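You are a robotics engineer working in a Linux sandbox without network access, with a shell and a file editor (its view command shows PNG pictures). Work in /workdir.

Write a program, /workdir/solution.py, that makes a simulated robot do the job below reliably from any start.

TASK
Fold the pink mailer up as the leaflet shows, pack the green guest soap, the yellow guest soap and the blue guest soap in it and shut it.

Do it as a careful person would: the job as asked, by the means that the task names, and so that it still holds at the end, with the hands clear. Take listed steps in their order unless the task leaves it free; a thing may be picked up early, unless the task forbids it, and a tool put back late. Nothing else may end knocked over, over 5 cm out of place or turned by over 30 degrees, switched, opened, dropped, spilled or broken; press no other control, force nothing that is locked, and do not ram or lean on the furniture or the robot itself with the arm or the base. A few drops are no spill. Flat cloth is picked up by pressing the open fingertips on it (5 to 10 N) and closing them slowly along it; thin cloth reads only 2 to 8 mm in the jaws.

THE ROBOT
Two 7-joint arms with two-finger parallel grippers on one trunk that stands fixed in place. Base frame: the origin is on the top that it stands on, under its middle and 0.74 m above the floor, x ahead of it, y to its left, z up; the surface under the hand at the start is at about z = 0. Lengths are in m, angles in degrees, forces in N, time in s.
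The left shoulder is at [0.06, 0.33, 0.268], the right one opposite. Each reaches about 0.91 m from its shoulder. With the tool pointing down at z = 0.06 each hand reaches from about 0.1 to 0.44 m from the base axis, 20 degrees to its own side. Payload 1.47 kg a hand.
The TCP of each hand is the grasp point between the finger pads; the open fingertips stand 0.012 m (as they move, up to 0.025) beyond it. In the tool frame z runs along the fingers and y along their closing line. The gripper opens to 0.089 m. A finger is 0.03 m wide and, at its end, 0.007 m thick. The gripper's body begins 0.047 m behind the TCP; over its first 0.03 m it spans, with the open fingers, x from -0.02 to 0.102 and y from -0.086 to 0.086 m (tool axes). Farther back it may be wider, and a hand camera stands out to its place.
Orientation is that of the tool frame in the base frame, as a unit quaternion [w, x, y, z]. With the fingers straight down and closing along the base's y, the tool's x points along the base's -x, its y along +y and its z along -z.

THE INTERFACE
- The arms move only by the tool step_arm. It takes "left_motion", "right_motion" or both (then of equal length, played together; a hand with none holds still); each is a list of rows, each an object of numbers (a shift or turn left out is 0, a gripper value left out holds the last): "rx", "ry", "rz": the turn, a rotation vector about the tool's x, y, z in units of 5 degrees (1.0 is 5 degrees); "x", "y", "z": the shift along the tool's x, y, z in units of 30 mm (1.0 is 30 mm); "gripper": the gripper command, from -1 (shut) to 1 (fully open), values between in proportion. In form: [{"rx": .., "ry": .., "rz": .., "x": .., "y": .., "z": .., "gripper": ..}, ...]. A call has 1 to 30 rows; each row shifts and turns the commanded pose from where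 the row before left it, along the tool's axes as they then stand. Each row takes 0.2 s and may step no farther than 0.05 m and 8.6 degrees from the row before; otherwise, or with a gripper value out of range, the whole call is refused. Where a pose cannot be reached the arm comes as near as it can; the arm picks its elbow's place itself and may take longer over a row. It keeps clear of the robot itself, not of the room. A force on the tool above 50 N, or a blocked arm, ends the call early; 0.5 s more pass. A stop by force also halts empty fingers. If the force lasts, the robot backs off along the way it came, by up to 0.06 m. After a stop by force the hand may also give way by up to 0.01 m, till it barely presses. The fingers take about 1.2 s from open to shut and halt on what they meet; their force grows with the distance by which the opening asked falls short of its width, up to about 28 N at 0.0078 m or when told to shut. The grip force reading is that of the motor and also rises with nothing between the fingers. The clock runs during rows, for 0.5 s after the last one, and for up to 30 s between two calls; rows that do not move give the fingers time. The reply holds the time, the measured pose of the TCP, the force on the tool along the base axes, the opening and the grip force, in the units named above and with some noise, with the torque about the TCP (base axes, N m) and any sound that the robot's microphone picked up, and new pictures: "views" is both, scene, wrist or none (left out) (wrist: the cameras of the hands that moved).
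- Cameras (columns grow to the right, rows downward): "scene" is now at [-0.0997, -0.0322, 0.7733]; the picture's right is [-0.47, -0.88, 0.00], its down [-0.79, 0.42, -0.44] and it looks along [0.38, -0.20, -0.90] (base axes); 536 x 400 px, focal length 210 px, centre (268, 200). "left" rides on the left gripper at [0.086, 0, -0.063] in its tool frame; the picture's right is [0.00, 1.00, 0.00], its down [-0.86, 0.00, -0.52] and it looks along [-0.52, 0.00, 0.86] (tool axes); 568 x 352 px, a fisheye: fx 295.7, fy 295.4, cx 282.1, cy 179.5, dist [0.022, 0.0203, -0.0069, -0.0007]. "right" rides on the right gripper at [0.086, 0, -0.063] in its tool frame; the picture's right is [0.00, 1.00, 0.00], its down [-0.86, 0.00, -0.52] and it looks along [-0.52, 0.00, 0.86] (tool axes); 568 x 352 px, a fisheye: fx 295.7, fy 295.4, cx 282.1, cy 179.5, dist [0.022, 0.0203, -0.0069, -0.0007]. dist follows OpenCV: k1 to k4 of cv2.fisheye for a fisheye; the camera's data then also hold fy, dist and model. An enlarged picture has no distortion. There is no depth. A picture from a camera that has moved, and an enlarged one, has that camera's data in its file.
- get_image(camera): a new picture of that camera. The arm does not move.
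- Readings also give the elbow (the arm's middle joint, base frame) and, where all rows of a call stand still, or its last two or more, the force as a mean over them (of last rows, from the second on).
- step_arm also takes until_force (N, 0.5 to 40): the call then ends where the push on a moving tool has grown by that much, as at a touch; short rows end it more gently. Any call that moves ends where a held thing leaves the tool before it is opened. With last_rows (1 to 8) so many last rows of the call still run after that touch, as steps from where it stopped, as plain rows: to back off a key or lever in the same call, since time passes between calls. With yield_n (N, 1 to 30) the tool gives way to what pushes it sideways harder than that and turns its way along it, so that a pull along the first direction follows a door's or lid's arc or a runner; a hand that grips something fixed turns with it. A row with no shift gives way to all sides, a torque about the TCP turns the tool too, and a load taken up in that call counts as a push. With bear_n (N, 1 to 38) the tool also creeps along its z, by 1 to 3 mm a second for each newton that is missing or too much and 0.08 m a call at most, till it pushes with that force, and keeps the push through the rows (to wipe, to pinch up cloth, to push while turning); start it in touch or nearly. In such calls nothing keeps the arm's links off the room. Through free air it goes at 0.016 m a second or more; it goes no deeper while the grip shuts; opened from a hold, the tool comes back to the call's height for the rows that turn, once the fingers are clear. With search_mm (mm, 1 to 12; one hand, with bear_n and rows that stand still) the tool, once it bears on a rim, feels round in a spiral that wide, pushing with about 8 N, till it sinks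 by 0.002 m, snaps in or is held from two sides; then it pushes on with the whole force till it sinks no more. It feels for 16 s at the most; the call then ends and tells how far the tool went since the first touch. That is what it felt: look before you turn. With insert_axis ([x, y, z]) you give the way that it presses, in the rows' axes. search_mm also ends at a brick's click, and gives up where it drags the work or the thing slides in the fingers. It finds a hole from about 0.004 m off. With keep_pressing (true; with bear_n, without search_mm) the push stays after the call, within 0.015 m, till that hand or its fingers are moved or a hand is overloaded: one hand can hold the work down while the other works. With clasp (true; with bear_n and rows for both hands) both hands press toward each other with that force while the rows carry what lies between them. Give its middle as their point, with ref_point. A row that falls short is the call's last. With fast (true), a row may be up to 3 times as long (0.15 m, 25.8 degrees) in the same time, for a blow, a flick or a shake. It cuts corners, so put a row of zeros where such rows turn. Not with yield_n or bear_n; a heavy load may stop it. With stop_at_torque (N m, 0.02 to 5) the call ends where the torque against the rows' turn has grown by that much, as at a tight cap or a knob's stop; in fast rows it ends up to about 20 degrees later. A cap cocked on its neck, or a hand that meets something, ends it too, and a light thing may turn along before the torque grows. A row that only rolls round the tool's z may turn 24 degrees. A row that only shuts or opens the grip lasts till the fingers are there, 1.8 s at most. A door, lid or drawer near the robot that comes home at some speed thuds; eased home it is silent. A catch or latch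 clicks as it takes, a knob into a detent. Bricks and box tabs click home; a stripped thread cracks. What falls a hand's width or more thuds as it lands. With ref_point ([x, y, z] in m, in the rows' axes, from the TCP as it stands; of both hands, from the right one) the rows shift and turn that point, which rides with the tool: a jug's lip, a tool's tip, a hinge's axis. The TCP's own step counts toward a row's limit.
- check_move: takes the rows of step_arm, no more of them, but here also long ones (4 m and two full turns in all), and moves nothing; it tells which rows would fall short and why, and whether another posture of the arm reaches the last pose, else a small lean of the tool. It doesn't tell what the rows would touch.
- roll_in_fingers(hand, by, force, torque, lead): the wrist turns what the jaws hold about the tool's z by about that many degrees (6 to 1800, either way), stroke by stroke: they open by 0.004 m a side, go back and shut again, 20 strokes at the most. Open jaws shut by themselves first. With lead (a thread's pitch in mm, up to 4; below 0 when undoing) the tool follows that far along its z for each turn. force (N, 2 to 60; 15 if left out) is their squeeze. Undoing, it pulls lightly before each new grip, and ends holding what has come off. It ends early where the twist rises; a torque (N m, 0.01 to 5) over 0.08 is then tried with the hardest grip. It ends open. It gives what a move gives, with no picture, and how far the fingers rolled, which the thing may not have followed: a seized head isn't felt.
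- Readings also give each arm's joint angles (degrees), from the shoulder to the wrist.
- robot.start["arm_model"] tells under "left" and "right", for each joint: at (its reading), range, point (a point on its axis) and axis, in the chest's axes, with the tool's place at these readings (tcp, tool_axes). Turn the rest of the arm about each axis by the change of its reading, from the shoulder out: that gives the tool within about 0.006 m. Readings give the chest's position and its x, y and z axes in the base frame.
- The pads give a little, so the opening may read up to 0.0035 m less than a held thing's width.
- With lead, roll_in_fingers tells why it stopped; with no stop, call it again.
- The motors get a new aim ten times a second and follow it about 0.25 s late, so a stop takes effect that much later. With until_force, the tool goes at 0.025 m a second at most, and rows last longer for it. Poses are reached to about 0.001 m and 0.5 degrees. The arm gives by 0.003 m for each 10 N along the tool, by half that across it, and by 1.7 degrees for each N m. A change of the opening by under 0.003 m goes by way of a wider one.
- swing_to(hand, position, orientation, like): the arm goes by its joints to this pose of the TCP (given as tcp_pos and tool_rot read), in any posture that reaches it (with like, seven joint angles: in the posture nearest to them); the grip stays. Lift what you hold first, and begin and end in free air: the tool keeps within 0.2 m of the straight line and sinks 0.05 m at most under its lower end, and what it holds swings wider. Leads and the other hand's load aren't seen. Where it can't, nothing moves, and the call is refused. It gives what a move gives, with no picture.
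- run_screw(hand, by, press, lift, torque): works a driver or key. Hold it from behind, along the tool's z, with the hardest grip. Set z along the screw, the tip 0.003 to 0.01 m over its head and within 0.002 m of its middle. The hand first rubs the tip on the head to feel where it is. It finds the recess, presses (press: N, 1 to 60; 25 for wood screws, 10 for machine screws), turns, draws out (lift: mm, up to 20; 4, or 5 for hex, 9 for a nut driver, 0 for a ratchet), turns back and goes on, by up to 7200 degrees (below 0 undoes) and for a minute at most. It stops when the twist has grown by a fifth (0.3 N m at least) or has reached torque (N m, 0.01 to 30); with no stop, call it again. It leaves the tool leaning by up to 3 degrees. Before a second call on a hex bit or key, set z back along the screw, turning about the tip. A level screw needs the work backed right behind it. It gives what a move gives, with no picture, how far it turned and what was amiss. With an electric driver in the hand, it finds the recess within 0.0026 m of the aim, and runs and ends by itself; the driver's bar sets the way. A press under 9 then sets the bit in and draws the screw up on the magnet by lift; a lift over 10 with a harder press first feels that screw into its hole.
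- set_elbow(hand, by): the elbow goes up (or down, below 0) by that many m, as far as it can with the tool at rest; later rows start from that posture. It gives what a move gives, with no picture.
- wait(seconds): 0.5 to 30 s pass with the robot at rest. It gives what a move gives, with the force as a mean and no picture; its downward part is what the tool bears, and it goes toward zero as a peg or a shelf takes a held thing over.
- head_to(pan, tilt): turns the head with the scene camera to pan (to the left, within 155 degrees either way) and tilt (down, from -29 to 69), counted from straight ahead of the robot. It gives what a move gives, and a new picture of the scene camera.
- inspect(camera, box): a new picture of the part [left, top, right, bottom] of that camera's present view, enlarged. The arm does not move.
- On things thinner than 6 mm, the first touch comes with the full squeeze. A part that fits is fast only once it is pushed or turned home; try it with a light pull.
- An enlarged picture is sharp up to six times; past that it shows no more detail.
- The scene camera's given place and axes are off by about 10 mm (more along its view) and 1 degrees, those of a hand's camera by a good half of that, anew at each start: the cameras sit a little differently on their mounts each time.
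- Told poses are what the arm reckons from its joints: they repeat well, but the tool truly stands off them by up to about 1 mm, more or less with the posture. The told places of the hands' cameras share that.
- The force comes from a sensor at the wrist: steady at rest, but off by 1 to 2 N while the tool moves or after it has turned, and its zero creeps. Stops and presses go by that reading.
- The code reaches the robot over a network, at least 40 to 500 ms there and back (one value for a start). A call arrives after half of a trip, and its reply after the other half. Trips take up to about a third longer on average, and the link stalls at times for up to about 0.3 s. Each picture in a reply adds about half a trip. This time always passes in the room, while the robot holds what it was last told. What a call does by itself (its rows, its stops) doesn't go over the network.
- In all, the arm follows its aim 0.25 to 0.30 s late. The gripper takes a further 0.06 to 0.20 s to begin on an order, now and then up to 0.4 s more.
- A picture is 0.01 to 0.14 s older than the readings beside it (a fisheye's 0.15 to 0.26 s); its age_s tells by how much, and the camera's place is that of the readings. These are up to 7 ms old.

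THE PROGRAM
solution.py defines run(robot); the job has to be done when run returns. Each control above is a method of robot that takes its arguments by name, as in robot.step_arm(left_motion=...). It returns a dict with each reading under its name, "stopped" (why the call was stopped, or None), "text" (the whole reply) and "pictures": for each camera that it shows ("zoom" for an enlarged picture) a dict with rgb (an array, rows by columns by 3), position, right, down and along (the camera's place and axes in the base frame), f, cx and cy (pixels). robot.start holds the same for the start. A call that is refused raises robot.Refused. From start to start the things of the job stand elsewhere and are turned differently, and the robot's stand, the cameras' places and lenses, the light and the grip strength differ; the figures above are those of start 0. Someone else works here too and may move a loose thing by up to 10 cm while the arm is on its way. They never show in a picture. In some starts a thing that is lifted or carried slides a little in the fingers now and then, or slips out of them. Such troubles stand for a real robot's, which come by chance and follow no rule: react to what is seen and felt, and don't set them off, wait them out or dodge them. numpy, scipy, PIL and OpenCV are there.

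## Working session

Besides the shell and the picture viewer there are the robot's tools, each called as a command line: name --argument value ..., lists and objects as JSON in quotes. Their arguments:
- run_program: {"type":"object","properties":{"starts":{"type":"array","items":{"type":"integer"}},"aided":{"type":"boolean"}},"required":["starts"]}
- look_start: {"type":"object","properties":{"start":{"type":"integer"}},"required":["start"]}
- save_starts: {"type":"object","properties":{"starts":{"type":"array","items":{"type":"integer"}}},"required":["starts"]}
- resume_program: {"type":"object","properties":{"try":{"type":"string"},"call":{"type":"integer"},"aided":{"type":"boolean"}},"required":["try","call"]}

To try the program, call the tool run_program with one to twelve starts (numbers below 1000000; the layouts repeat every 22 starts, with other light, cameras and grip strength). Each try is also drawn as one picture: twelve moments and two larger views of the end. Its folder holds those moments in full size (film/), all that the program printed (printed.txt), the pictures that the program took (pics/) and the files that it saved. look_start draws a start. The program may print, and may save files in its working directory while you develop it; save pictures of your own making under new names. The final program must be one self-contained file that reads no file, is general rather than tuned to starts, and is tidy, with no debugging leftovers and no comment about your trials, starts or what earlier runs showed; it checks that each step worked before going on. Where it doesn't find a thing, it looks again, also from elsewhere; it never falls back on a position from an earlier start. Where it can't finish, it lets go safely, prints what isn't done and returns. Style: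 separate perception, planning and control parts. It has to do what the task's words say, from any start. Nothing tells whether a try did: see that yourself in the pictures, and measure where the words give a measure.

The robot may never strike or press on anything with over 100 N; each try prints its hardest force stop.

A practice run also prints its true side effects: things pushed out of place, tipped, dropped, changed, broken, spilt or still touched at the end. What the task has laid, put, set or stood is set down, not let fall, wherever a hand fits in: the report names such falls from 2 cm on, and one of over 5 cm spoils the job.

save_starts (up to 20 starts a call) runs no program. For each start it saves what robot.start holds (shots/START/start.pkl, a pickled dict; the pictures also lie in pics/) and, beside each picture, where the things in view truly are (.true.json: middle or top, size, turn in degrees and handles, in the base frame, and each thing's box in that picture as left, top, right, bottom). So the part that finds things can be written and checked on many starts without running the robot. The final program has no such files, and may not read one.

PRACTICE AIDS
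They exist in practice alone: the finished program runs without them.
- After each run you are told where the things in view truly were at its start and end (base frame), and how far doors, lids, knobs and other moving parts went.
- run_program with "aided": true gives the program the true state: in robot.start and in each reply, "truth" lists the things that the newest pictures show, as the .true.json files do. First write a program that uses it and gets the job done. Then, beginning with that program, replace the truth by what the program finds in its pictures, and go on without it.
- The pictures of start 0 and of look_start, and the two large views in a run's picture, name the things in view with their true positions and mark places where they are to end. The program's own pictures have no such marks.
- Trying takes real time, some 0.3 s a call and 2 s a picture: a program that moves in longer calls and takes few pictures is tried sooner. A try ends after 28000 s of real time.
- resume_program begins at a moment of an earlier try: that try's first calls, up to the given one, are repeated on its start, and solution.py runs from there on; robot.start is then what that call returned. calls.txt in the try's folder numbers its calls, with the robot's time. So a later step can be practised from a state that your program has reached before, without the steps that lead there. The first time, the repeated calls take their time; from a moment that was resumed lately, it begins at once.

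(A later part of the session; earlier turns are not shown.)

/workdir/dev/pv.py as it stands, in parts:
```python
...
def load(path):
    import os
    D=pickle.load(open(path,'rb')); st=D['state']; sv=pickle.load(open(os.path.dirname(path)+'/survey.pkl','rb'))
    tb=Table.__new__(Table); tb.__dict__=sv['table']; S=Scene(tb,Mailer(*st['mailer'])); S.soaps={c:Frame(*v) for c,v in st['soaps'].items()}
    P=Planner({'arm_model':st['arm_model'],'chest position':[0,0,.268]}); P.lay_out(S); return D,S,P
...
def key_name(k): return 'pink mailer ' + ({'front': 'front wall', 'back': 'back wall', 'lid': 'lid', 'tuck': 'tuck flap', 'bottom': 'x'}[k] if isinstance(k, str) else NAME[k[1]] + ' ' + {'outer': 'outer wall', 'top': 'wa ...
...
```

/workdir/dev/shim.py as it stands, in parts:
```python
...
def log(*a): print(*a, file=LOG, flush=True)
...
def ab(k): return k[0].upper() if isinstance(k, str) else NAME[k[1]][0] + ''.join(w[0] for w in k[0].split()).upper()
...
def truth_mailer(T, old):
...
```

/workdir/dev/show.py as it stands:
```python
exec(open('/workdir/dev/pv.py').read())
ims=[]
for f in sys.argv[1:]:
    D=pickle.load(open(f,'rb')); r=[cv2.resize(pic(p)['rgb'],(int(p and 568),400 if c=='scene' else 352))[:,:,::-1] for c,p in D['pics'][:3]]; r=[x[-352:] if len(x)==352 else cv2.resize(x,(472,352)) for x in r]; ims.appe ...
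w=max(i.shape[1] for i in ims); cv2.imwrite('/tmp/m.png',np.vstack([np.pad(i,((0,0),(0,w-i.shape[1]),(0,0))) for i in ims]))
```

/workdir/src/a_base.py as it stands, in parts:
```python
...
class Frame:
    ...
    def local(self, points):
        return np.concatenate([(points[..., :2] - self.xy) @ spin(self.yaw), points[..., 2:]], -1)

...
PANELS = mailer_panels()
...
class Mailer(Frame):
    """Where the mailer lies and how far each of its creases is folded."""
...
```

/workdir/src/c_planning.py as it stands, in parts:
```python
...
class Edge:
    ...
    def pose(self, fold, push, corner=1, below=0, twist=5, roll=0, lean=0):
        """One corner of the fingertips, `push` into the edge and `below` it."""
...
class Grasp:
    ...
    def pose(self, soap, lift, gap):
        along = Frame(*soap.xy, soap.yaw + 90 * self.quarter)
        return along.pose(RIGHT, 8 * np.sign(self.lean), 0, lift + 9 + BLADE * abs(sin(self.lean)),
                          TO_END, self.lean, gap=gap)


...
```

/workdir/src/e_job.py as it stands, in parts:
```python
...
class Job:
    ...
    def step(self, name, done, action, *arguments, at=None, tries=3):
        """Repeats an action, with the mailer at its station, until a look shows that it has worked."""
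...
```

```bash
cd /workdir; cat > dev/a.sh <<'E'
#!/bin/bash
# a.sh RUN_startS action k [n]: log of the k-th time of an action
awk -v a="$2" -v k="$3" '/^TRUE/{t=$0} /^LOOK/{l=$0} /^ACT/{on=0; if($3==a && ++c==k){on=1; print l; print t}} on' /workdir/runs/$1/log.txt | sed -E "s/ \{'.*//; s/step_ //; s/ the commanded pose.*//" | grep -v 'swing\|,2[45][0-9]\.[0-9]\].*,3[23][0-9]\.[0-9]\]\|,3[23][0-9]\.[0-9]\].*,[23][2-5][0-9]\.[0-9]\]' | cut -c1-190 | head -${4:-40}
E
chmod +x dev/a.sh; dev/a.sh 096_start4 lock_side 2; dev/a.sh 096_start12 lock_side 1
```

```text
LOOK #451 (276,-53,-89.8) F=90 B=82 L=17 lFE=96 lBE=94 lW=5 lO=43 rFE=90 rBE=85 rW=5 rO=89 rT=88 rI=90 1.7s
TRUE      (274,-54,-89.7) F=90 B=88 L=7 lFE=96 lBE=94 lO=43 rFE=90 rBE=85 rO=89 rT=88 rI=92
ACT #451 lock_side [-1]
  #455 t1144 l[-293.5,30.8,329.8] F[-1,0,1] g0.0 r[99.9,-23.7,64.3] F[0,0,0] g30.0 
  #456 t1146 l[-293.5,30.8,329.8] F[0,0,1] g0.0 r[99.9,-23.6,62.8] F[0,0,0] g30.0 
  #458 t1148 l[-293.5,30.8,329.8] F[0,0,1] g0.0 r[99.3,-24.7,17.0] F[0,0,0] g30.0 
  #459 t1149 l[-293.5,30.8,329.8] F[0,0,1] g0.0 r[99.5,-23.4,18.6] F[0,0,0] g30.0 
  #460 t1150 l[-293.5,30.8,329.8] F[0,0,1] g0.0 r[99.5,-23.4,18.4] F[0,0,0] g9.6 
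  #462 t1157 l[-40.3,105.9,250.1] F[0,0,1] g0.0 r[99.5,-23.4,18.4] F[0,0,0] g9.6 
  #463 t1158 l[-40.4,105.6,187.0] F[0,0,1] g0.0 r[99.5,-23.4,18.4] F[0,0,0] g9.6 
  #464 t1165 l[-70.2,-89.8,225.0] F[0,-1,1] g0.0 r[99.5,-23.5,18.4] F[0,0,0] g9.6 
  #465 t1172 l[-212.4,-24.1,130.1] F[0,0,1] g0.0 r[99.5,-23.4,18.4] F[0,0,0] g9.6 
  #466 t1177 l[-130.6,-26.1,99.7] F[-4,0,4] g0.0 r[113.7,-26.3,17.9] F[5,1,1] g9.6 stopped in row 22 (left hand): the force on the tool passed its limit at 54 N (the readings are from after 
TROUBLE stopped in row 22 (left hand): the force on the tool passed its limit at 54 N (the readings are from after the stop);
  #467 t1180 l[-130.7,-26.3,249.7] F[0,0,1] g0.0 r[112.7,-26.0,18.2] F[0,0,0] g9.6 
  #468 t1183 l[-335.1,60.0,247.9] F[0,0,1] g0.0 r[112.8,-26.0,18.2] F[1,0,0] g9.6 
  #469 t1185 l[-334.8,60.1,248.2] F[0,0,1] g0.0 r[112.8,-26.1,18.2] F[0,0,0] g30.4 
  #470 t1188 l[-334.8,60.1,248.2] F[0,0,1] g0.0 r[112.9,-26.9,250.3] F[0,0,0] g30.4 
  #471 t1190 l[-334.8,60.1,248.2] F[0,0,1] g0.0 r[227.2,59.5,250.0] F[-1,0,1] g30.4 
LOOK #478 (273,-66,-89.9) F=92 B=82 L=18 lFE=90 lBE=93 lW=6 lO=43 rFE=90 rBE=85 rW=6 rO=90 rT=87 rI=90 1.8s
TRUE      (272,-66,-90.2) F=92 B=90 L=7 lFE=90 lBE=93 lO=43 rFE=90 rBE=85 rO=90 rT=91 rI=88
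LOOK #352 (273,89,-90.0) F=84 B=79 L=7 lFE=-12 lBE=-11 rFE=96 rBE=93 rO=44 1.8s
TRUE      (272,90,-90.0) F=84 B=79 L=8 lFE=-12 lBE=-12 rFE=96 rBE=93 rO=44
ACT #352 lock_side [1]
  #356 t824 l[-76.9,-24.6,56.7] F[-1,0,1] g88.5 r[329.1,32.2,330.0] F[-1,-1,-3] g0.0 
  #357 t824 l[-75.0,-24.1,56.6] F[-1,0,1] g88.5 r[329.2,32.2,330.0] F[-1,-1,-3] g0.0 
  #358 t825 l[-76.1,-24.2,56.5] F[0,0,1] g88.5 r[329.2,32.2,330.0] F[-1,-1,-3] g0.0 
  #360 t827 l[-76.5,-23.4,12.6] F[-1,1,0] g88.5 r[329.2,32.2,330.0] F[-1,-1,-3] g0.0 
  #361 t830 l[-75.9,-23.1,2.7] F[-2,-2,13] g89.1 r[329.2,32.2,330.0] F[-1,-1,-3] g0.0 
  #362 t831 l[-75.8,-23.1,2.5] F[-4,-2,20] g89.1 r[329.2,32.1,330.0] F[-1,-1,-3] g0.0 
  #363 t832 l[-75.8,-23.1,2.5] F[-3,-1,18] g89.1 r[329.2,32.1,330.0] F[-1,-1,-3] g0.0 
  #365 t839 l[-75.7,-23.0,2.5] F[-1,0,17] g89.1 r[39.8,108.5,249.8] F[-1,0,1] g0.0 
  #366 t840 l[-75.7,-23.1,2.5] F[-2,-1,18] g89.1 r[39.9,108.0,186.1] F[-1,0,1] g0.0 
  #367 t846 l[-75.6,-23.0,2.5] F[-1,0,18] g89.1 r[70.9,-89.7,224.4] F[-1,0,0] g0.0 
  #368 t853 l[-75.8,-22.8,2.4] F[-3,0,20] g89.1 r[155.0,-50.8,130.2] F[-1,0,0] g0.0 
  #369 t860 l[-76.1,-22.9,2.3] F[-2,0,21] g89.7 r[70.1,-24.1,80.9] F[0,-1,2] g0.0 
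  #370 t865 l[-76.1,-22.9,2.3] F[-2,0,20] g89.7 r[81.4,-23.6,43.7] F[0,1,3] g54.0 
  #371 t873 l[-75.9,-22.8,2.2] F[-2,1,19] g89.7 r[99.3,-24.4,6.5] F[0,0,2] g9.3 
  #372 wait t875 l[-75.9,-22.8,2.2] F[-2,1,19] g89.7 r[99.2,-24.4,6.5] F[0,0,1] g9.3 
  #373 t876 l[-75.9,-22.8,2.2] F[-2,1,19] g89.7 r[99.0,-24.3,6.6] F[-1,0,1] g25.2 
  #374 t877 l[-75.8,-22.9,2.2] F[-2,1,18] g89.7 r[99.8,-24.3,69.7] F[-1,0,0] g25.2 
  #375 t878 l[-75.7,-22.8,2.2] F[-2,1,19] g89.7 r[99.5,-24.3,70.3] F[-1,-1,1] g0.0 
  #376 t883 l[-75.7,-22.8,2.2] F[-2,1,19] g89.7 r[97.4,-24.0,61.9] F[-1,-1,1] g0.0 
  #377 t886 l[-75.7,-22.8,2.1] F[-2,1,18] g89.7 r[98.4,-23.9,250.0] F[-1,0,1] g0.0 
  #378 t889 l[-75.7,-22.9,2.1] F[-2,1,19] g89.7 r[370.2,62.9,250.1] F[-1,0,-1] g0.0 
  #379 t892 l[-77.4,-26.1,250.3] F[-1,0,1] g88.5 r[369.7,63.1,250.0] F[-1,0,-1] g0.0 
  #380 t895 l[-192.1,63.8,250.7] F[0,0,0] g88.5 r[369.7,63.1,250.1] F[-1,0,-1] g0.0 
  #381 t896 l[-191.6,63.0,250.5] F[-1,0,0] g14.4 r[369.7,63.1,250.0] F[-1,0,-1] g0.0 
LOOK #387 (272,89,-89.6) F=89 B=81 L=7 lFE=-12 lBE=-11 rFE=90 rBE=91 rO=47 rT=95 2.5s
TRUE      (271,90,-89.7) F=89 B=81 L=7 lFE=-12 lBE=-12 rFE=90 rBE=91 rW=5 rO=47 rT=95
```

```bash
cd /workdir; cat > dev/tr.py <<'E'
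# tr.py RUN_startS act1,act2 : true folds (only those really reported) after those actions
exec(open('/workdir/dev/pv.py').read())
for d in sys.argv[2:]:
  for d in sorted(glob.glob('/workdir/runs/'+d)):
    for f in sorted(glob.glob(d+'/*_look.pkl')):
        D=pickle.load(open(f,'rb')); T=D['truth']
        if D['act'] in sys.argv[1].split(',') and T:
            M=truth_mailer(T,Mailer(*D['state']['mailer'])); t=T.get('pink mailer tuck flap')
            print(f[14:-9],D['act'],'(%.0f,%.0f,%.1f)'%(*M.xy,M.yaw),' '.join('%s=%.0f'%(ab(k),T[key_name(k)]['now']) for k in PANELS if key_name(k) in T and abs(T[key_name(k)]['now'])>.5), 'tuckY%.0f'%M.local(np.array(t['centre'])*1000)[1] if t else '')
E
python3 dev/tr.py lift_side,lock_side '096*' '087*' '088_start0'
```

```text
096_start12/0352 lift_side (272,90,-90.0) L=8 lFE=-12 lBE=-12 lW=1 rW=1 rI=1 tuckY69
096_start12/0387 lock_side (271,90,-89.7) B=81 L=7 T=1 lFE=-12 lBE=-12 lW=1 rW=5 tuckY64
096_start12/0420 lock_side (271,90,-89.4) B=88 L=8 T=1 lFE=-12 lBE=-12 lW=1 rW=4 tuckY39
096_start12/0456 lock_side (270,91,-89.4) L=8 T=1 lFE=-12 lBE=-12 lW=1 rW=5 rI=57 tuckY40
096_start19/0412 lift_side (271,-89,-90.4) B=74 L=8 lI=1 rFE=-11 rBE=-12 tuckY86
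096_start19/0445 lock_side (270,-89,-90.6) B=87 L=8 T=1 lT=56 rFE=-11 rBE=-12 tuckY43
096_start19/0478 lock_side (269,-90,-90.8) B=88 L=8 T=1 lT=55 rFE=-11 rBE=-11 tuckY41
096_start19/0511 lock_side (267,-91,-90.9) B=88 L=8 T=1 lI=61 rFE=-11 rBE=-11 tuckY42
096_start2/0360 lift_side (273,-90,-90.3) L=7 lI=1 rFE=-12 rBE=-11 tuckY89
096_start2/0395 lock_side (272,-90,-90.3) L=8 T=1 rFE=-12 rBE=-11 tuckY42
096_start2/0473 lift_side (277,54,-89.4) L=7 T=1 lO=89 lT=88 lI=91 rT=1 rI=1 tuckY42
096_start2/0511 lock_side (278,52,-89.7) B=87 L=1 T=1 lO=89 lT=88 lI=92 rW=7 rT=87 tuckY57
096_start4/0335 lift_side (274,90,-90.4) L=7 lFE=-13 lBE=-13 rI=1 tuckY69
096_start4/0370 lock_side (272,90,-90.2) B=89 L=8 T=1 lFE=-13 lBE=-13 tuckY40
096_start4/0451 lift_side (274,-54,-89.7) B=88 L=7 T=1 lT=1 lI=1 rO=89 rT=88 rI=92 tuckY41
096_start4/0478 lock_side (272,-66,-90.2) B=90 L=7 T=1 lW=1 lT=1 lI=1 rO=90 rT=91 rI=88 tuckY36
096_start4/0503 lock_side (270,-78,-90.4) B=91 L=7 T=1 lW=1 rO=90 rT=89 rI=90 tuckY31
096_start4/0547 lock_side (271,-68,-90.2) B=91 L=6 T=1 lW=2 lT=1 lI=1 rO=90 rT=88 rI=92 tuckY34
096_start5/0448 lift_side (254,-90,-89.6) B=79 L=8 T=1 lI=1 rFE=-13 rBE=-13 tuckY68
096_start5/0481 lock_side (252,-90,-89.4) B=80 L=7 T=1 lW=9 lT=38 rFE=-13 rBE=-13 tuckY68
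096_start5/0514 lock_side (251,-90,-89.8) B=88 L=8 T=1 lW=7 lI=64 rFE=-13 rBE=-13 tuckY40
096_start5/0547 lock_side (250,-91,-90.1) B=89 L=8 T=1 lW=7 lI=62 rFE=-13 rBE=-13 tuckY38
096_start8/0501 lift_side (271,89,-89.9) B=77 L=8 lFE=-12 lBE=-12 rI=1 tuckY73
096_start8/0536 lock_side (270,90,-89.6) B=88 L=8 T=1 lFE=-12 lBE=-12 tuckY41
096_start8/0613 lift_side (275,-53,-90.3) L=8 T=1 lO=41 lT=1 lI=1 rO=89 rT=86 rI=93 tuckY41
096_start8/0647 lock_side (276,-54,-90.3) B=87 T=1 lW=3 lO=89 lT=89 rO=90 rT=86 rI=93 tuckY61
096_start9/0765 lift_side (238,90,-89.7) B=78 L=7 lFE=-13 lBE=-12 rI=1 tuckY73
096_start9/0804 lock_side (238,90,-89.4) B=88 L=7 T=1 lFE=-12 lBE=-12 tuckY42
096_start9/0881 lift_side (271,-53,-90.3) L=7 T=1 lO=41 lT=1 lI=1 rO=89 rT=88 rI=91 tuckY43
096_start9/0906 lock_side (268,-64,-90.7) B=90 L=4 T=1 lW=2 rO=90 rT=88 rI=92 tuckY42
096_start9/0931 lock_side (266,-76,-91.0) B=91 L=6 T=1 lW=1 lT=1 lI=1 rO=90 rT=87 rI=92 tuckY36
096_start9/0975 lock_side (267,-66,-90.7) B=91 L=7 T=1 lW=1 rO=90 rT=86 rI=93 tuckY33
087_start1/0373 lift_side (255,-54,-90.0) L=7 lT=1 lI=1 rFE=-12 rBE=-13 tuckY89
087_start1/0408 lock_side (253,-54,-89.7) L=8 T=1 lT=90 rFE=-12 rBE=-12 tuckY41
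087_start1/0484 lift_side (255,51,-90.5) B=88 L=8 T=1 lO=89 lT=88 lI=91 rT=1 rI=1 tuckY42
087_start1/0518 lock_side (255,50,-90.6) B=88 L=1 T=1 lO=90 lT=87 lI=92 rBE=90 rW=4 rO=90 rT=87 tuckY56
087_start16/0371 lift_side (251,-55,-90.2) L=7 lT=1 lI=1 rFE=-12 rBE=-11 tuckY88
087_start16/0408 lock_side (250,-56,-90.5) L=7 T=1 lT=88 rFE=-11 rBE=-11 tuckY42
087_start16/0485 lift_side (254,53,-90.6) L=7 T=1 lO=89 lT=87 lI=92 rT=1 rI=1 tuckY43
087_start16/0519 lock_side (254,52,-90.4) B=89 L=6 T=1 lO=90 lT=87 lI=92 rW=-1 rT=87 tuckY41
088_start0/0357 lift_side (249,-54,-90.3) L=7 lT=1 lI=1 rFE=-13 rBE=-10 tuckY94
088_start0/0394 lock_side (248,-54,-90.7) L=7 T=1 rFE=-13 rBE=-10 tuckY43
088_start0/0476 lift_side (253,54,-90.0) L=7 T=1 lO=90 lT=85 lI=94 rT=1 rI=1 tuckY45
088_start0/0508 lock_side (253,54,-89.8) B=89 L=7 T=1 lO=90 lT=85 lI=94 rT=86 tuckY41
```

```bash
cd /workdir; for r in 096_start5 096_start19 096_start8 096_start2 096_start4; do echo $r; dev/a.sh $r lock_side 1 | grep -B1 -A3 'g54\.\|g53\.' | cut -c1-150; done
```

```text
096_start5
  #463 t1046 l[-64.4,-24.1,69.6] F[-1,0,1] g0.0 r[76.2,-23.6,2.2] F[2,-1,20] g89.1 
  #464 t1051 l[-81.2,-24.1,43.1] F[0,0,3] g54.5 r[76.2,-23.6,2.2] F[2,-1,20] g89.8 
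  #465 t1060 l[-101.8,-24.3,5.5] F[-3,1,0] g9.2 r[75.3,-23.0,2.1] F[0,0,18] g89.8 
  #466 wait t1061 l[-101.7,-24.4,5.5] F[-3,1,1] g9.2 r[75.3,-23.0,2.1] F[0,0,18] g89.8 
  #467 t1062 l[-98.8,-24.4,7.2] F[0,0,0] g25.1 r[75.3,-23.0,2.1] F[1,0,18] g89.8 
096_start19
  #427 t986 l[-81.6,-24.2,94.9] F[0,0,2] g0.0 r[75.4,-23.3,1.9] F[2,-1,20] g89.7 
  #428 t992 l[-81.3,-24.4,42.8] F[1,0,1] g54.2 r[75.4,-23.3,1.9] F[2,-1,19] g89.7 
  #429 t1001 l[-101.4,-24.8,4.9] F[-3,0,0] g9.4 r[74.1,-22.9,2.0] F[-1,0,17] g89.7 
  #430 wait t1002 l[-101.4,-24.8,4.9] F[-3,0,0] g9.4 r[74.2,-22.9,2.0] F[-1,0,17] g89.7 
  #431 t1004 l[-98.4,-24.1,6.7] F[1,0,-1] g25.7 r[74.4,-22.8,1.8] F[0,1,16] g89.7 
096_start8
  #516 t1064 l[-75.8,-23.1,2.5] F[-1,-1,20] g89.6 r[70.0,-24.2,80.4] F[1,2,2] g0.0 
  #517 t1070 l[-75.8,-23.1,2.5] F[-1,-1,19] g89.6 r[81.1,-24.7,42.5] F[0,0,2] g54.3 
  #518 t1075 l[-75.4,-23.1,3.3] F[0,-2,4] g89.2 r[91.8,-24.1,7.5] F[0,1,2] g26.4 stopped in row 23 (right hand): the held thing left the tool;
  #519 t1077 l[-75.4,-23.1,2.8] F[0,-3,21] g89.2 r[91.7,-24.1,7.4] F[1,1,1] g26.4 
  #520 t1081 l[-75.4,-23.0,2.8] F[0,-2,20] g89.2 r[100.2,-23.9,6.9] F[2,1,2] g9.2 
096_start2
  #375 t820 l[-81.0,-23.8,94.9] F[-2,-1,2] g0.0 r[75.0,-23.5,2.3] F[2,-1,20] g89.6 
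  #376 t826 l[-80.6,-23.7,43.2] F[-1,-1,1] g53.6 r[75.0,-23.5,2.3] F[2,-1,20] g89.6 
  #377 t832 l[-92.3,-23.5,8.1] F[0,-1,0] g26.4 r[74.5,-23.3,2.8] F[1,-1,4] g89.2 stopped in row 23 (left hand): the held thing left the tool;
  #378 t834 l[-92.2,-23.5,8.1] F[-1,-1,0] g26.8 r[74.8,-23.3,2.3] F[1,-4,25] g89.2 
  #379 t836 l[-100.6,-23.8,8.3] F[-5,-1,7] g9.2 r[75.1,-23.4,2.3] F[1,-4,25] g89.2 
096_start4
  #350 t886 l[-75.8,-23.4,2.1] F[-2,-1,19] g89.2 r[64.9,-24.0,69.9] F[1,1,2] g0.0 
  #351 t892 l[-75.8,-23.4,2.1] F[-2,0,19] g89.2 r[81.3,-23.8,43.2] F[1,0,1] g54.5 
  #352 t898 l[-75.4,-23.2,2.8] F[0,-1,4] g88.8 r[92.3,-23.9,7.6] F[1,0,2] g26.8 stopped in row 23 (right hand): the held thing left the tool;
  #353 t900 l[-75.6,-23.3,2.2] F[-1,0,22] g89.2 r[92.2,-23.9,7.4] F[2,0,2] g26.8 
  #354 t903 l[-75.6,-23.3,2.2] F[-2,0,22] g89.2 r[100.8,-24.0,7.8] F[4,-1,7] g9.2 
```

```bash
cd /workdir; for r in 096_start19 096_start12; do for k in 2 3; do echo $r; dev/a.sh $r lock_side $k | sed -n '1p;/,130\.[0-9]\]\|,129\.[0-9]\]/,+9p' | sed -E 's/ t[0-9]+//; s/[lr]\[-?7[3-7]\.[0-9],-2[0-9]\.[0-9],[1-3]\.[0-9]\] F\[[-0-9,]*\] g8[0-9.]*//' | cut -c1-130; done; done; python3 dev/show.py runs/096_start19/0412_look.pkl runs/096_start19/0445_look.pkl runs/096_start12/0387_look.pkl
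```

```text
096_start19
LOOK #445 (269,-89,-90.8) F=89 B=82 L=17 lFE=90 lBE=49 lW=5 lO=52 lT=85 lI=89 rFE=-11 rW=4 2.6s
  #459 l[-142.2,-24.8,130.6] F[0,0,-1] g0.0  
  #460 l[-78.7,-24.0,62.1] F[0,0,-1] g44.9  
  #461 l[-83.6,-23.8,49.3] F[-10,-2,19] g58.5  
  #462 l[-86.4,-23.3,12.4] F[-1,0,3] g42.5  stopped in row 20 (left hand): the held thing left the tool;
  #463 l[-86.3,-23.3,12.4] F[-1,0,2] g42.5  
  #464 l[-94.9,-22.8,12.8] F[2,-2,15] g42.5  
  #465 wait l[-95.1,-22.7,12.8] F[2,-2,15] g42.5  
TROUBLE the side did not roll down [('lock_side', 1795)]
  #466 l[-98.8,-22.9,8.1] F[-1,1,4] g62.0  
  #467 l[-99.7,-24.5,249.6] F[0,0,-1] g58.1  
096_start19
LOOK #478 (268,-90,-90.9) F=90 B=82 L=16 lFE=90 lBE=47 lW=5 lO=42 lT=46 lI=77 rFE=-11 rW=4 2.1s
  #492 l[-157.0,-24.9,130.1] F[0,0,-1] g0.0  
  #493 l[-73.6,-24.4,62.4] F[0,0,0] g31.6  
  #494 l[-81.0,-24.3,42.1] F[0,0,0] g53.8  
  #495 l[-99.7,-24.2,7.8] F[-3,-1,7] g2.7  
  #496 wait l[-99.7,-24.2,7.8] F[-3,-1,7] g2.7  
  #497 l[-98.0,-24.0,7.3] F[3,0,1] g25.4  
  #498 l[-98.9,-24.1,69.4] F[0,0,-1] g25.0  
  #499 l[-98.8,-24.0,69.9] F[0,0,0] g0.0  
  #500 l[-97.1,-24.4,61.8] F[0,0,0] g0.0  
  #501 l[-97.6,-24.3,250.1] F[0,0,-1] g0.0  
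096_start12
LOOK #387 (272,89,-89.6) F=89 B=81 L=7 lFE=-12 lBE=-11 rFE=90 rBE=91 rO=47 rT=95 2.5s
  #401  r[150.0,-24.5,130.8] F[0,0,1] g0.0 
  #402  r[77.1,-24.1,62.5] F[0,0,0] g40.8 
  #403  r[81.5,-24.1,42.9] F[-1,0,1] g54.3 
  #404  r[98.7,-24.1,6.5] F[-1,0,0] g2.7 
  #405 wait  r[98.7,-24.1,6.5] F[-1,0,0] g2.7 
  #406  r[98.7,-24.1,6.1] F[-1,0,1] g24.9 
  #407  r[99.3,-24.3,69.2] F[0,0,0] g24.9 
  #408  r[99.0,-24.0,69.8] F[0,0,0] g0.0 
  #409  r[97.0,-24.1,62.0] F[0,0,0] g0.0 
  #410  r[97.1,-24.3,250.2] F[-1,0,0] g0.0 
096_start12
LOOK #420 (271,89,-89.5) F=89 B=81 L=18 lFE=-12 lBE=-10 lW=8 rFE=90 rBE=94 rW=11 rO=20 rT=91 2.3s
  #437  r[185.4,-24.8,129.8] F[-1,0,0] g0.0 
  #438  r[68.0,-24.2,61.8] F[-1,0,1] g12.9 
  #439  r[81.4,-25.1,42.1] F[-1,0,0] g54.3 
  #440  r[99.2,-23.9,6.5] F[-2,0,0] g2.7 
  #441 wait  r[99.3,-23.8,6.5] F[-2,0,0] g2.7 
  #442  r[99.7,-23.4,6.8] F[-1,0,1] g24.9 
  #443  r[99.3,-23.5,70.2] F[-1,0,0] g24.9 
  #444  r[99.9,-23.5,69.4] F[-1,0,0] g0.0 
  #445  r[97.3,-23.4,61.9] F[-1,0,0] g0.0 
  #446  r[97.7,-23.9,249.7] F[-1,0,1] g0.0 
```

View /tmp/m.png

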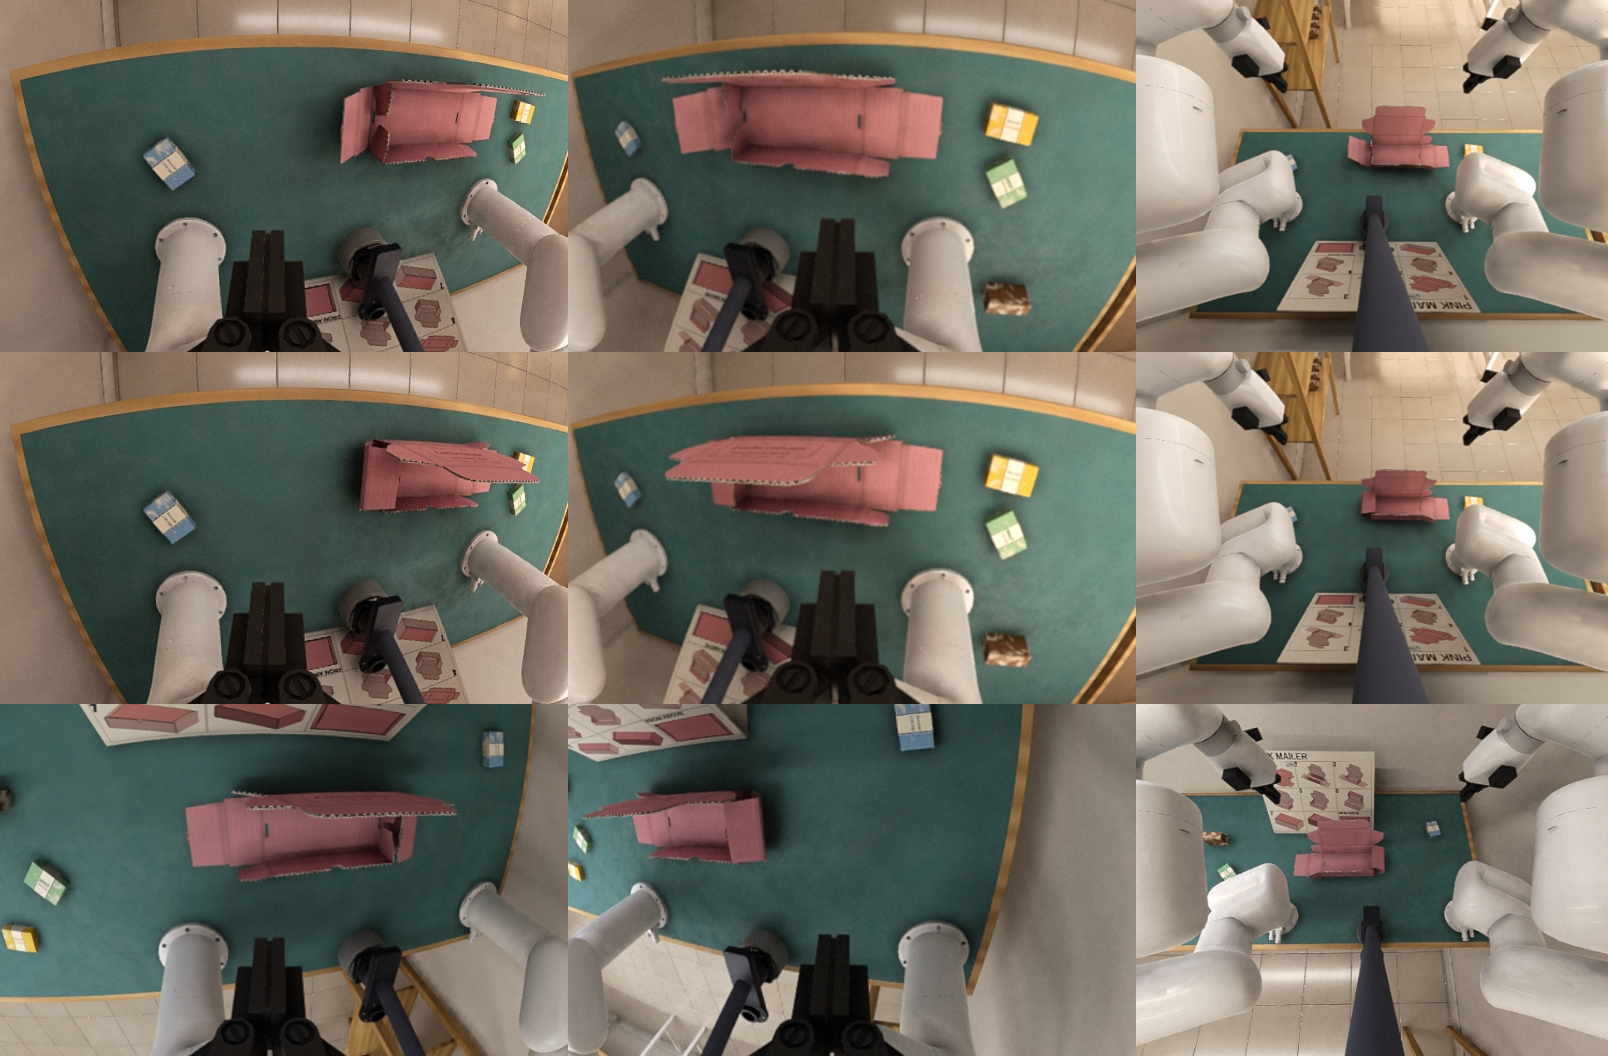

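```bash
cd /workdir
for k in 2 3; do dev/a.sh 096_start9 clasp $k | sed -E 's/ t[0-9]+//; s/ g0.0//g' | sed -n '2p;7,14p'; done;  for k in 1 3 10; do dev/a.sh 096_start14 clasp $k | sed -E 's/ t[0-9]+//; s/ g0.0//g' | grep -v ',1[0-9][0-9]\.[0-9]\] F\|,[1-9][0-9]\.[0-9]\] F'; done; grep -h "^TRUE" runs/096_start9/log.txt | head -21 | cut -c10-27 | tr -d '\n'; echo;  grep -h "^TRUE" runs/096_start14/log.txt | cut -c10-27 | tr -d '\n'
```

```text
TRUE      (108,150,-95.9) 
  #87 l[-101.5,223.3,0.0] F[-1,-2,6] r[102.1,222.9,-0.1] F[2,-1,6] 
  #88 l[-101.4,223.2,0.0] F[0,0,1] r[102.0,222.9,0.9] F[0,0,0] 
  #89 l[-92.1,223.5,2.3] F[-3,-1,4] r[93.1,222.8,0.3] F[3,0,1] 
  #90 l[-91.9,223.0,3.0] F[0,0,0] r[91.4,222.5,3.7] F[0,0,0] 
  #91 l[31.1,168.7,3.2] F[0,0,0] r[213.5,187.7,3.6] F[0,0,0] 
  #92 l[21.6,167.9,3.4] F[0,0,0] r[223.7,188.7,3.1] F[0,0,0] 
  #93 l[21.5,167.5,150.5] F[0,0,0] r[223.4,188.2,149.9] F[0,0,0] 
  #94 l[20.9,167.4,250.5] F[0,0,0] r[223.1,188.7,150.1] F[0,0,0] 
TRUE      (105,148,-96.5) 
  #111 l[-101.9,223.7,10.2] F[0,0,0] r[101.8,223.0,10.4] F[0,0,0] 
  #112 l[-101.6,223.9,0.1] F[-1,-2,6] r[102.1,222.9,0.0] F[2,-1,6] 
  #113 l[-101.7,223.8,0.1] F[0,0,0] r[102.1,222.8,0.1] F[1,0,0] 
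  #114 l[-93.0,223.4,0.1] F[-4,0,1] r[93.7,223.1,0.8] F[3,0,1] 
  #115 l[-93.1,223.8,2.8] F[-3,0,0] r[93.8,223.2,2.3] F[4,0,0] 
  #116 l[28.1,172.0,3.2] F[-1,0,0] r[210.4,191.0,2.9] F[0,0,0] 
  #117 l[18.4,170.5,3.3] F[0,0,0] r[219.8,192.8,3.1] F[0,0,0] 
  #118 l[18.0,170.2,149.7] F[0,0,0] r[220.0,192.9,150.1] F[0,0,0] 
LOOK #53 (178,-127,108.6)  1.7s
TRUE      (179,-127,108.7) 
ACT #53 clasp [[145.0, -10.0]]
  #57 l[161.1,-76.4,249.8] F[1,0,0] r[-161.2,-77.0,250.0] F[0,0,-1] 
  #62 l[161.4,-77.3,0.0] F[3,1,6] r[-161.6,-78.0,-0.3] F[0,3,6] 
  #63 l[161.5,-77.3,0.0] F[1,0,0] r[-161.5,-78.0,-0.2] F[0,1,0] 
  #64 l[152.2,-77.0,2.3] F[4,0,6] r[-152.8,-77.4,0.0] F[-4,1,0] 
  #65 l[151.5,-76.8,3.0] F[1,0,0] r[-151.4,-77.9,2.8] F[0,0,-1] 
  #66 l[218.1,-28.1,3.0] F[1,0,0] r[-6.4,-234.1,3.7] F[1,1,-2] 
  #67 l[218.1,-9.8,3.0] F[1,0,0] r[72.5,-277.6,4.7] F[1,1,-2] 
  #68 l[222.5,-0.6,3.2] F[1,1,0] r[68.3,-286.8,4.5] F[1,1,-2] 
  #72 l[336.1,-279.1,250.3] F[1,1,0] r[66.6,-286.1,251.2] F[1,1,-3] 
  #73 l[336.1,-279.1,250.2] F[1,1,0] r[-197.5,-99.1,249.6] F[1,1,-2] 
LOOK #79 (177,-124,109.6)  1.7s
TRUE      (178,-124,109.6) 
LOOK #105 (177,-120,111.1)  1.6s
TRUE      (178,-120,111.2) 
ACT #105 clasp [[145.0, -10.0]]
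  #109 l[161.9,-76.6,250.1] F[0,0,0] r[-161.4,-77.2,249.6] F[0,1,-1] 
  #113 l[162.0,-76.8,0.0] F[3,1,6] r[-161.2,-77.3,-0.1] F[1,3,6] 
  #114 l[162.1,-76.8,0.0] F[1,0,1] r[-161.2,-76.9,0.8] F[1,1,-1] 
  #115 l[153.2,-77.0,0.0] F[3,0,1] r[-152.4,-77.0,2.0] F[-2,2,4] 
  #116 l[151.3,-77.1,3.2] F[1,1,0] r[-151.7,-77.4,2.7] F[0,1,0] 
  #117 l[212.7,-30.6,3.0] F[1,0,0] r[-6.6,-241.3,3.8] F[1,1,-2] 
  #118 l[211.2,-18.0,3.1] F[0,1,0] r[54.8,-277.9,3.1] F[1,1,-2] 
  #119 l[216.5,-9.5,3.3] F[1,0,0] r[49.0,-286.5,2.8] F[1,1,-2] 
  #123 l[317.4,-292.0,250.2] F[0,0,0] r[49.4,-286.0,250.5] F[1,1,-3] 
  #124 l[317.5,-292.1,250.2] F[1,0,0] r[-207.7,-89.1,249.5] F[0,1,-2] 
LOOK #130 (178,-121,111.8)  1.7s
TRUE      (178,-121,111.9) 
LOOK #283 (184,-106,126.5)  2.5s
TRUE      (185,-107,126.6) 
ACT #283 clasp [[145.0, -10.0]]
  #287 l[161.9,-76.7,249.5] F[1,1,0] r[-161.3,-77.1,249.5] F[1,1,-2] 
  #291 l[160.1,-77.4,9.7] F[1,1,0] r[-161.4,-76.9,9.9] F[1,1,-2] 
  #293 l[161.6,-77.1,-0.1] F[2,0,3] r[-161.4,-76.8,-1.8] F[1,1,-1] 
  #294 l[161.8,-77.0,0.9] F[0,1,0] r[-161.6,-76.9,-0.8] F[1,1,-2] 
  #295 l[153.8,-77.3,0.1] F[5,0,2] r[-152.9,-77.0,0.0] F[-2,1,-1] 
  #296 l[153.6,-77.1,2.6] F[5,1,0] r[-152.6,-76.8,2.7] F[-3,1,-1] 
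  #297 l[192.4,-61.4,3.1] F[1,1,0] r[-46.2,-249.5,2.5] F[1,1,-2] 
  #298 l[191.3,-59.0,3.5] F[0,1,0] r[-27.6,-267.9,2.1] F[1,1,-3] 
  #299 l[198.7,-52.7,3.5] F[1,1,0] r[-34.7,-274.9,2.3] F[2,1,-2] 
  #302 l[199.5,-52.0,251.0] F[1,0,0] r[-35.0,-274.5,250.2] F[2,1,-3] 
  #303 l[199.5,-52.0,250.9] F[1,1,0] r[-230.8,-18.4,250.7] F[1,1,-2] 
  #304 l[223.6,-351.8,249.9] F[1,1,0] r[-230.7,-18.3,250.6] F[1,1,-2] 
LOOK #310 (205,-81,139.8)  1.7s
TRUE      (206,-81,139.7) 
 (110,151,-95.4)   (110,151,-95.4)   (108,150,-95.9)   (105,148,-96.5)   (98,131,-95.6)  { (97,132,-95.6)  { (95,132,-95.9)  { (92,130,-96.7)  { (89,129,-97.1)  { (88,127,-97.5)  { (85,126,-98.1)  { (83,125,-98.4)  { (82,126,-98.4)  { (81,126,-98.8)  { (78,125,-99.6)  { (76,125,-100.3)   (59,65,-95.8)  {' (59,65,-95.2)  {' (59,67,-95.3)  {' (50,10,-89.8)  {' (46,8,-90.9) B=34
 (179,-127,108.7)  (179,-127,108.7)  (178,-124,109.6)  (178,-120,111.2)  (178,-121,111.9)  (178,-122,112.4)  (177,-120,113.2)  (179,-115,116.3)  (182,-107,124.1)  (183,-108,125.2)  (185,-107,126.6)  (206,-81,139.7)   (207,-82,139.7)   (207,-83,139.6)   (208,-84,139.7)   (208,-84,139.4)   (209,-85,139.4)   (210,-86,139.1) l (211,-87,139.2)   (211,-87,139.1)   (211,-88,139.0)   (212,-88,138.9)   (212,-89,139.0)   (212,-89,139.1)   (213,-90,139.0) l
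```

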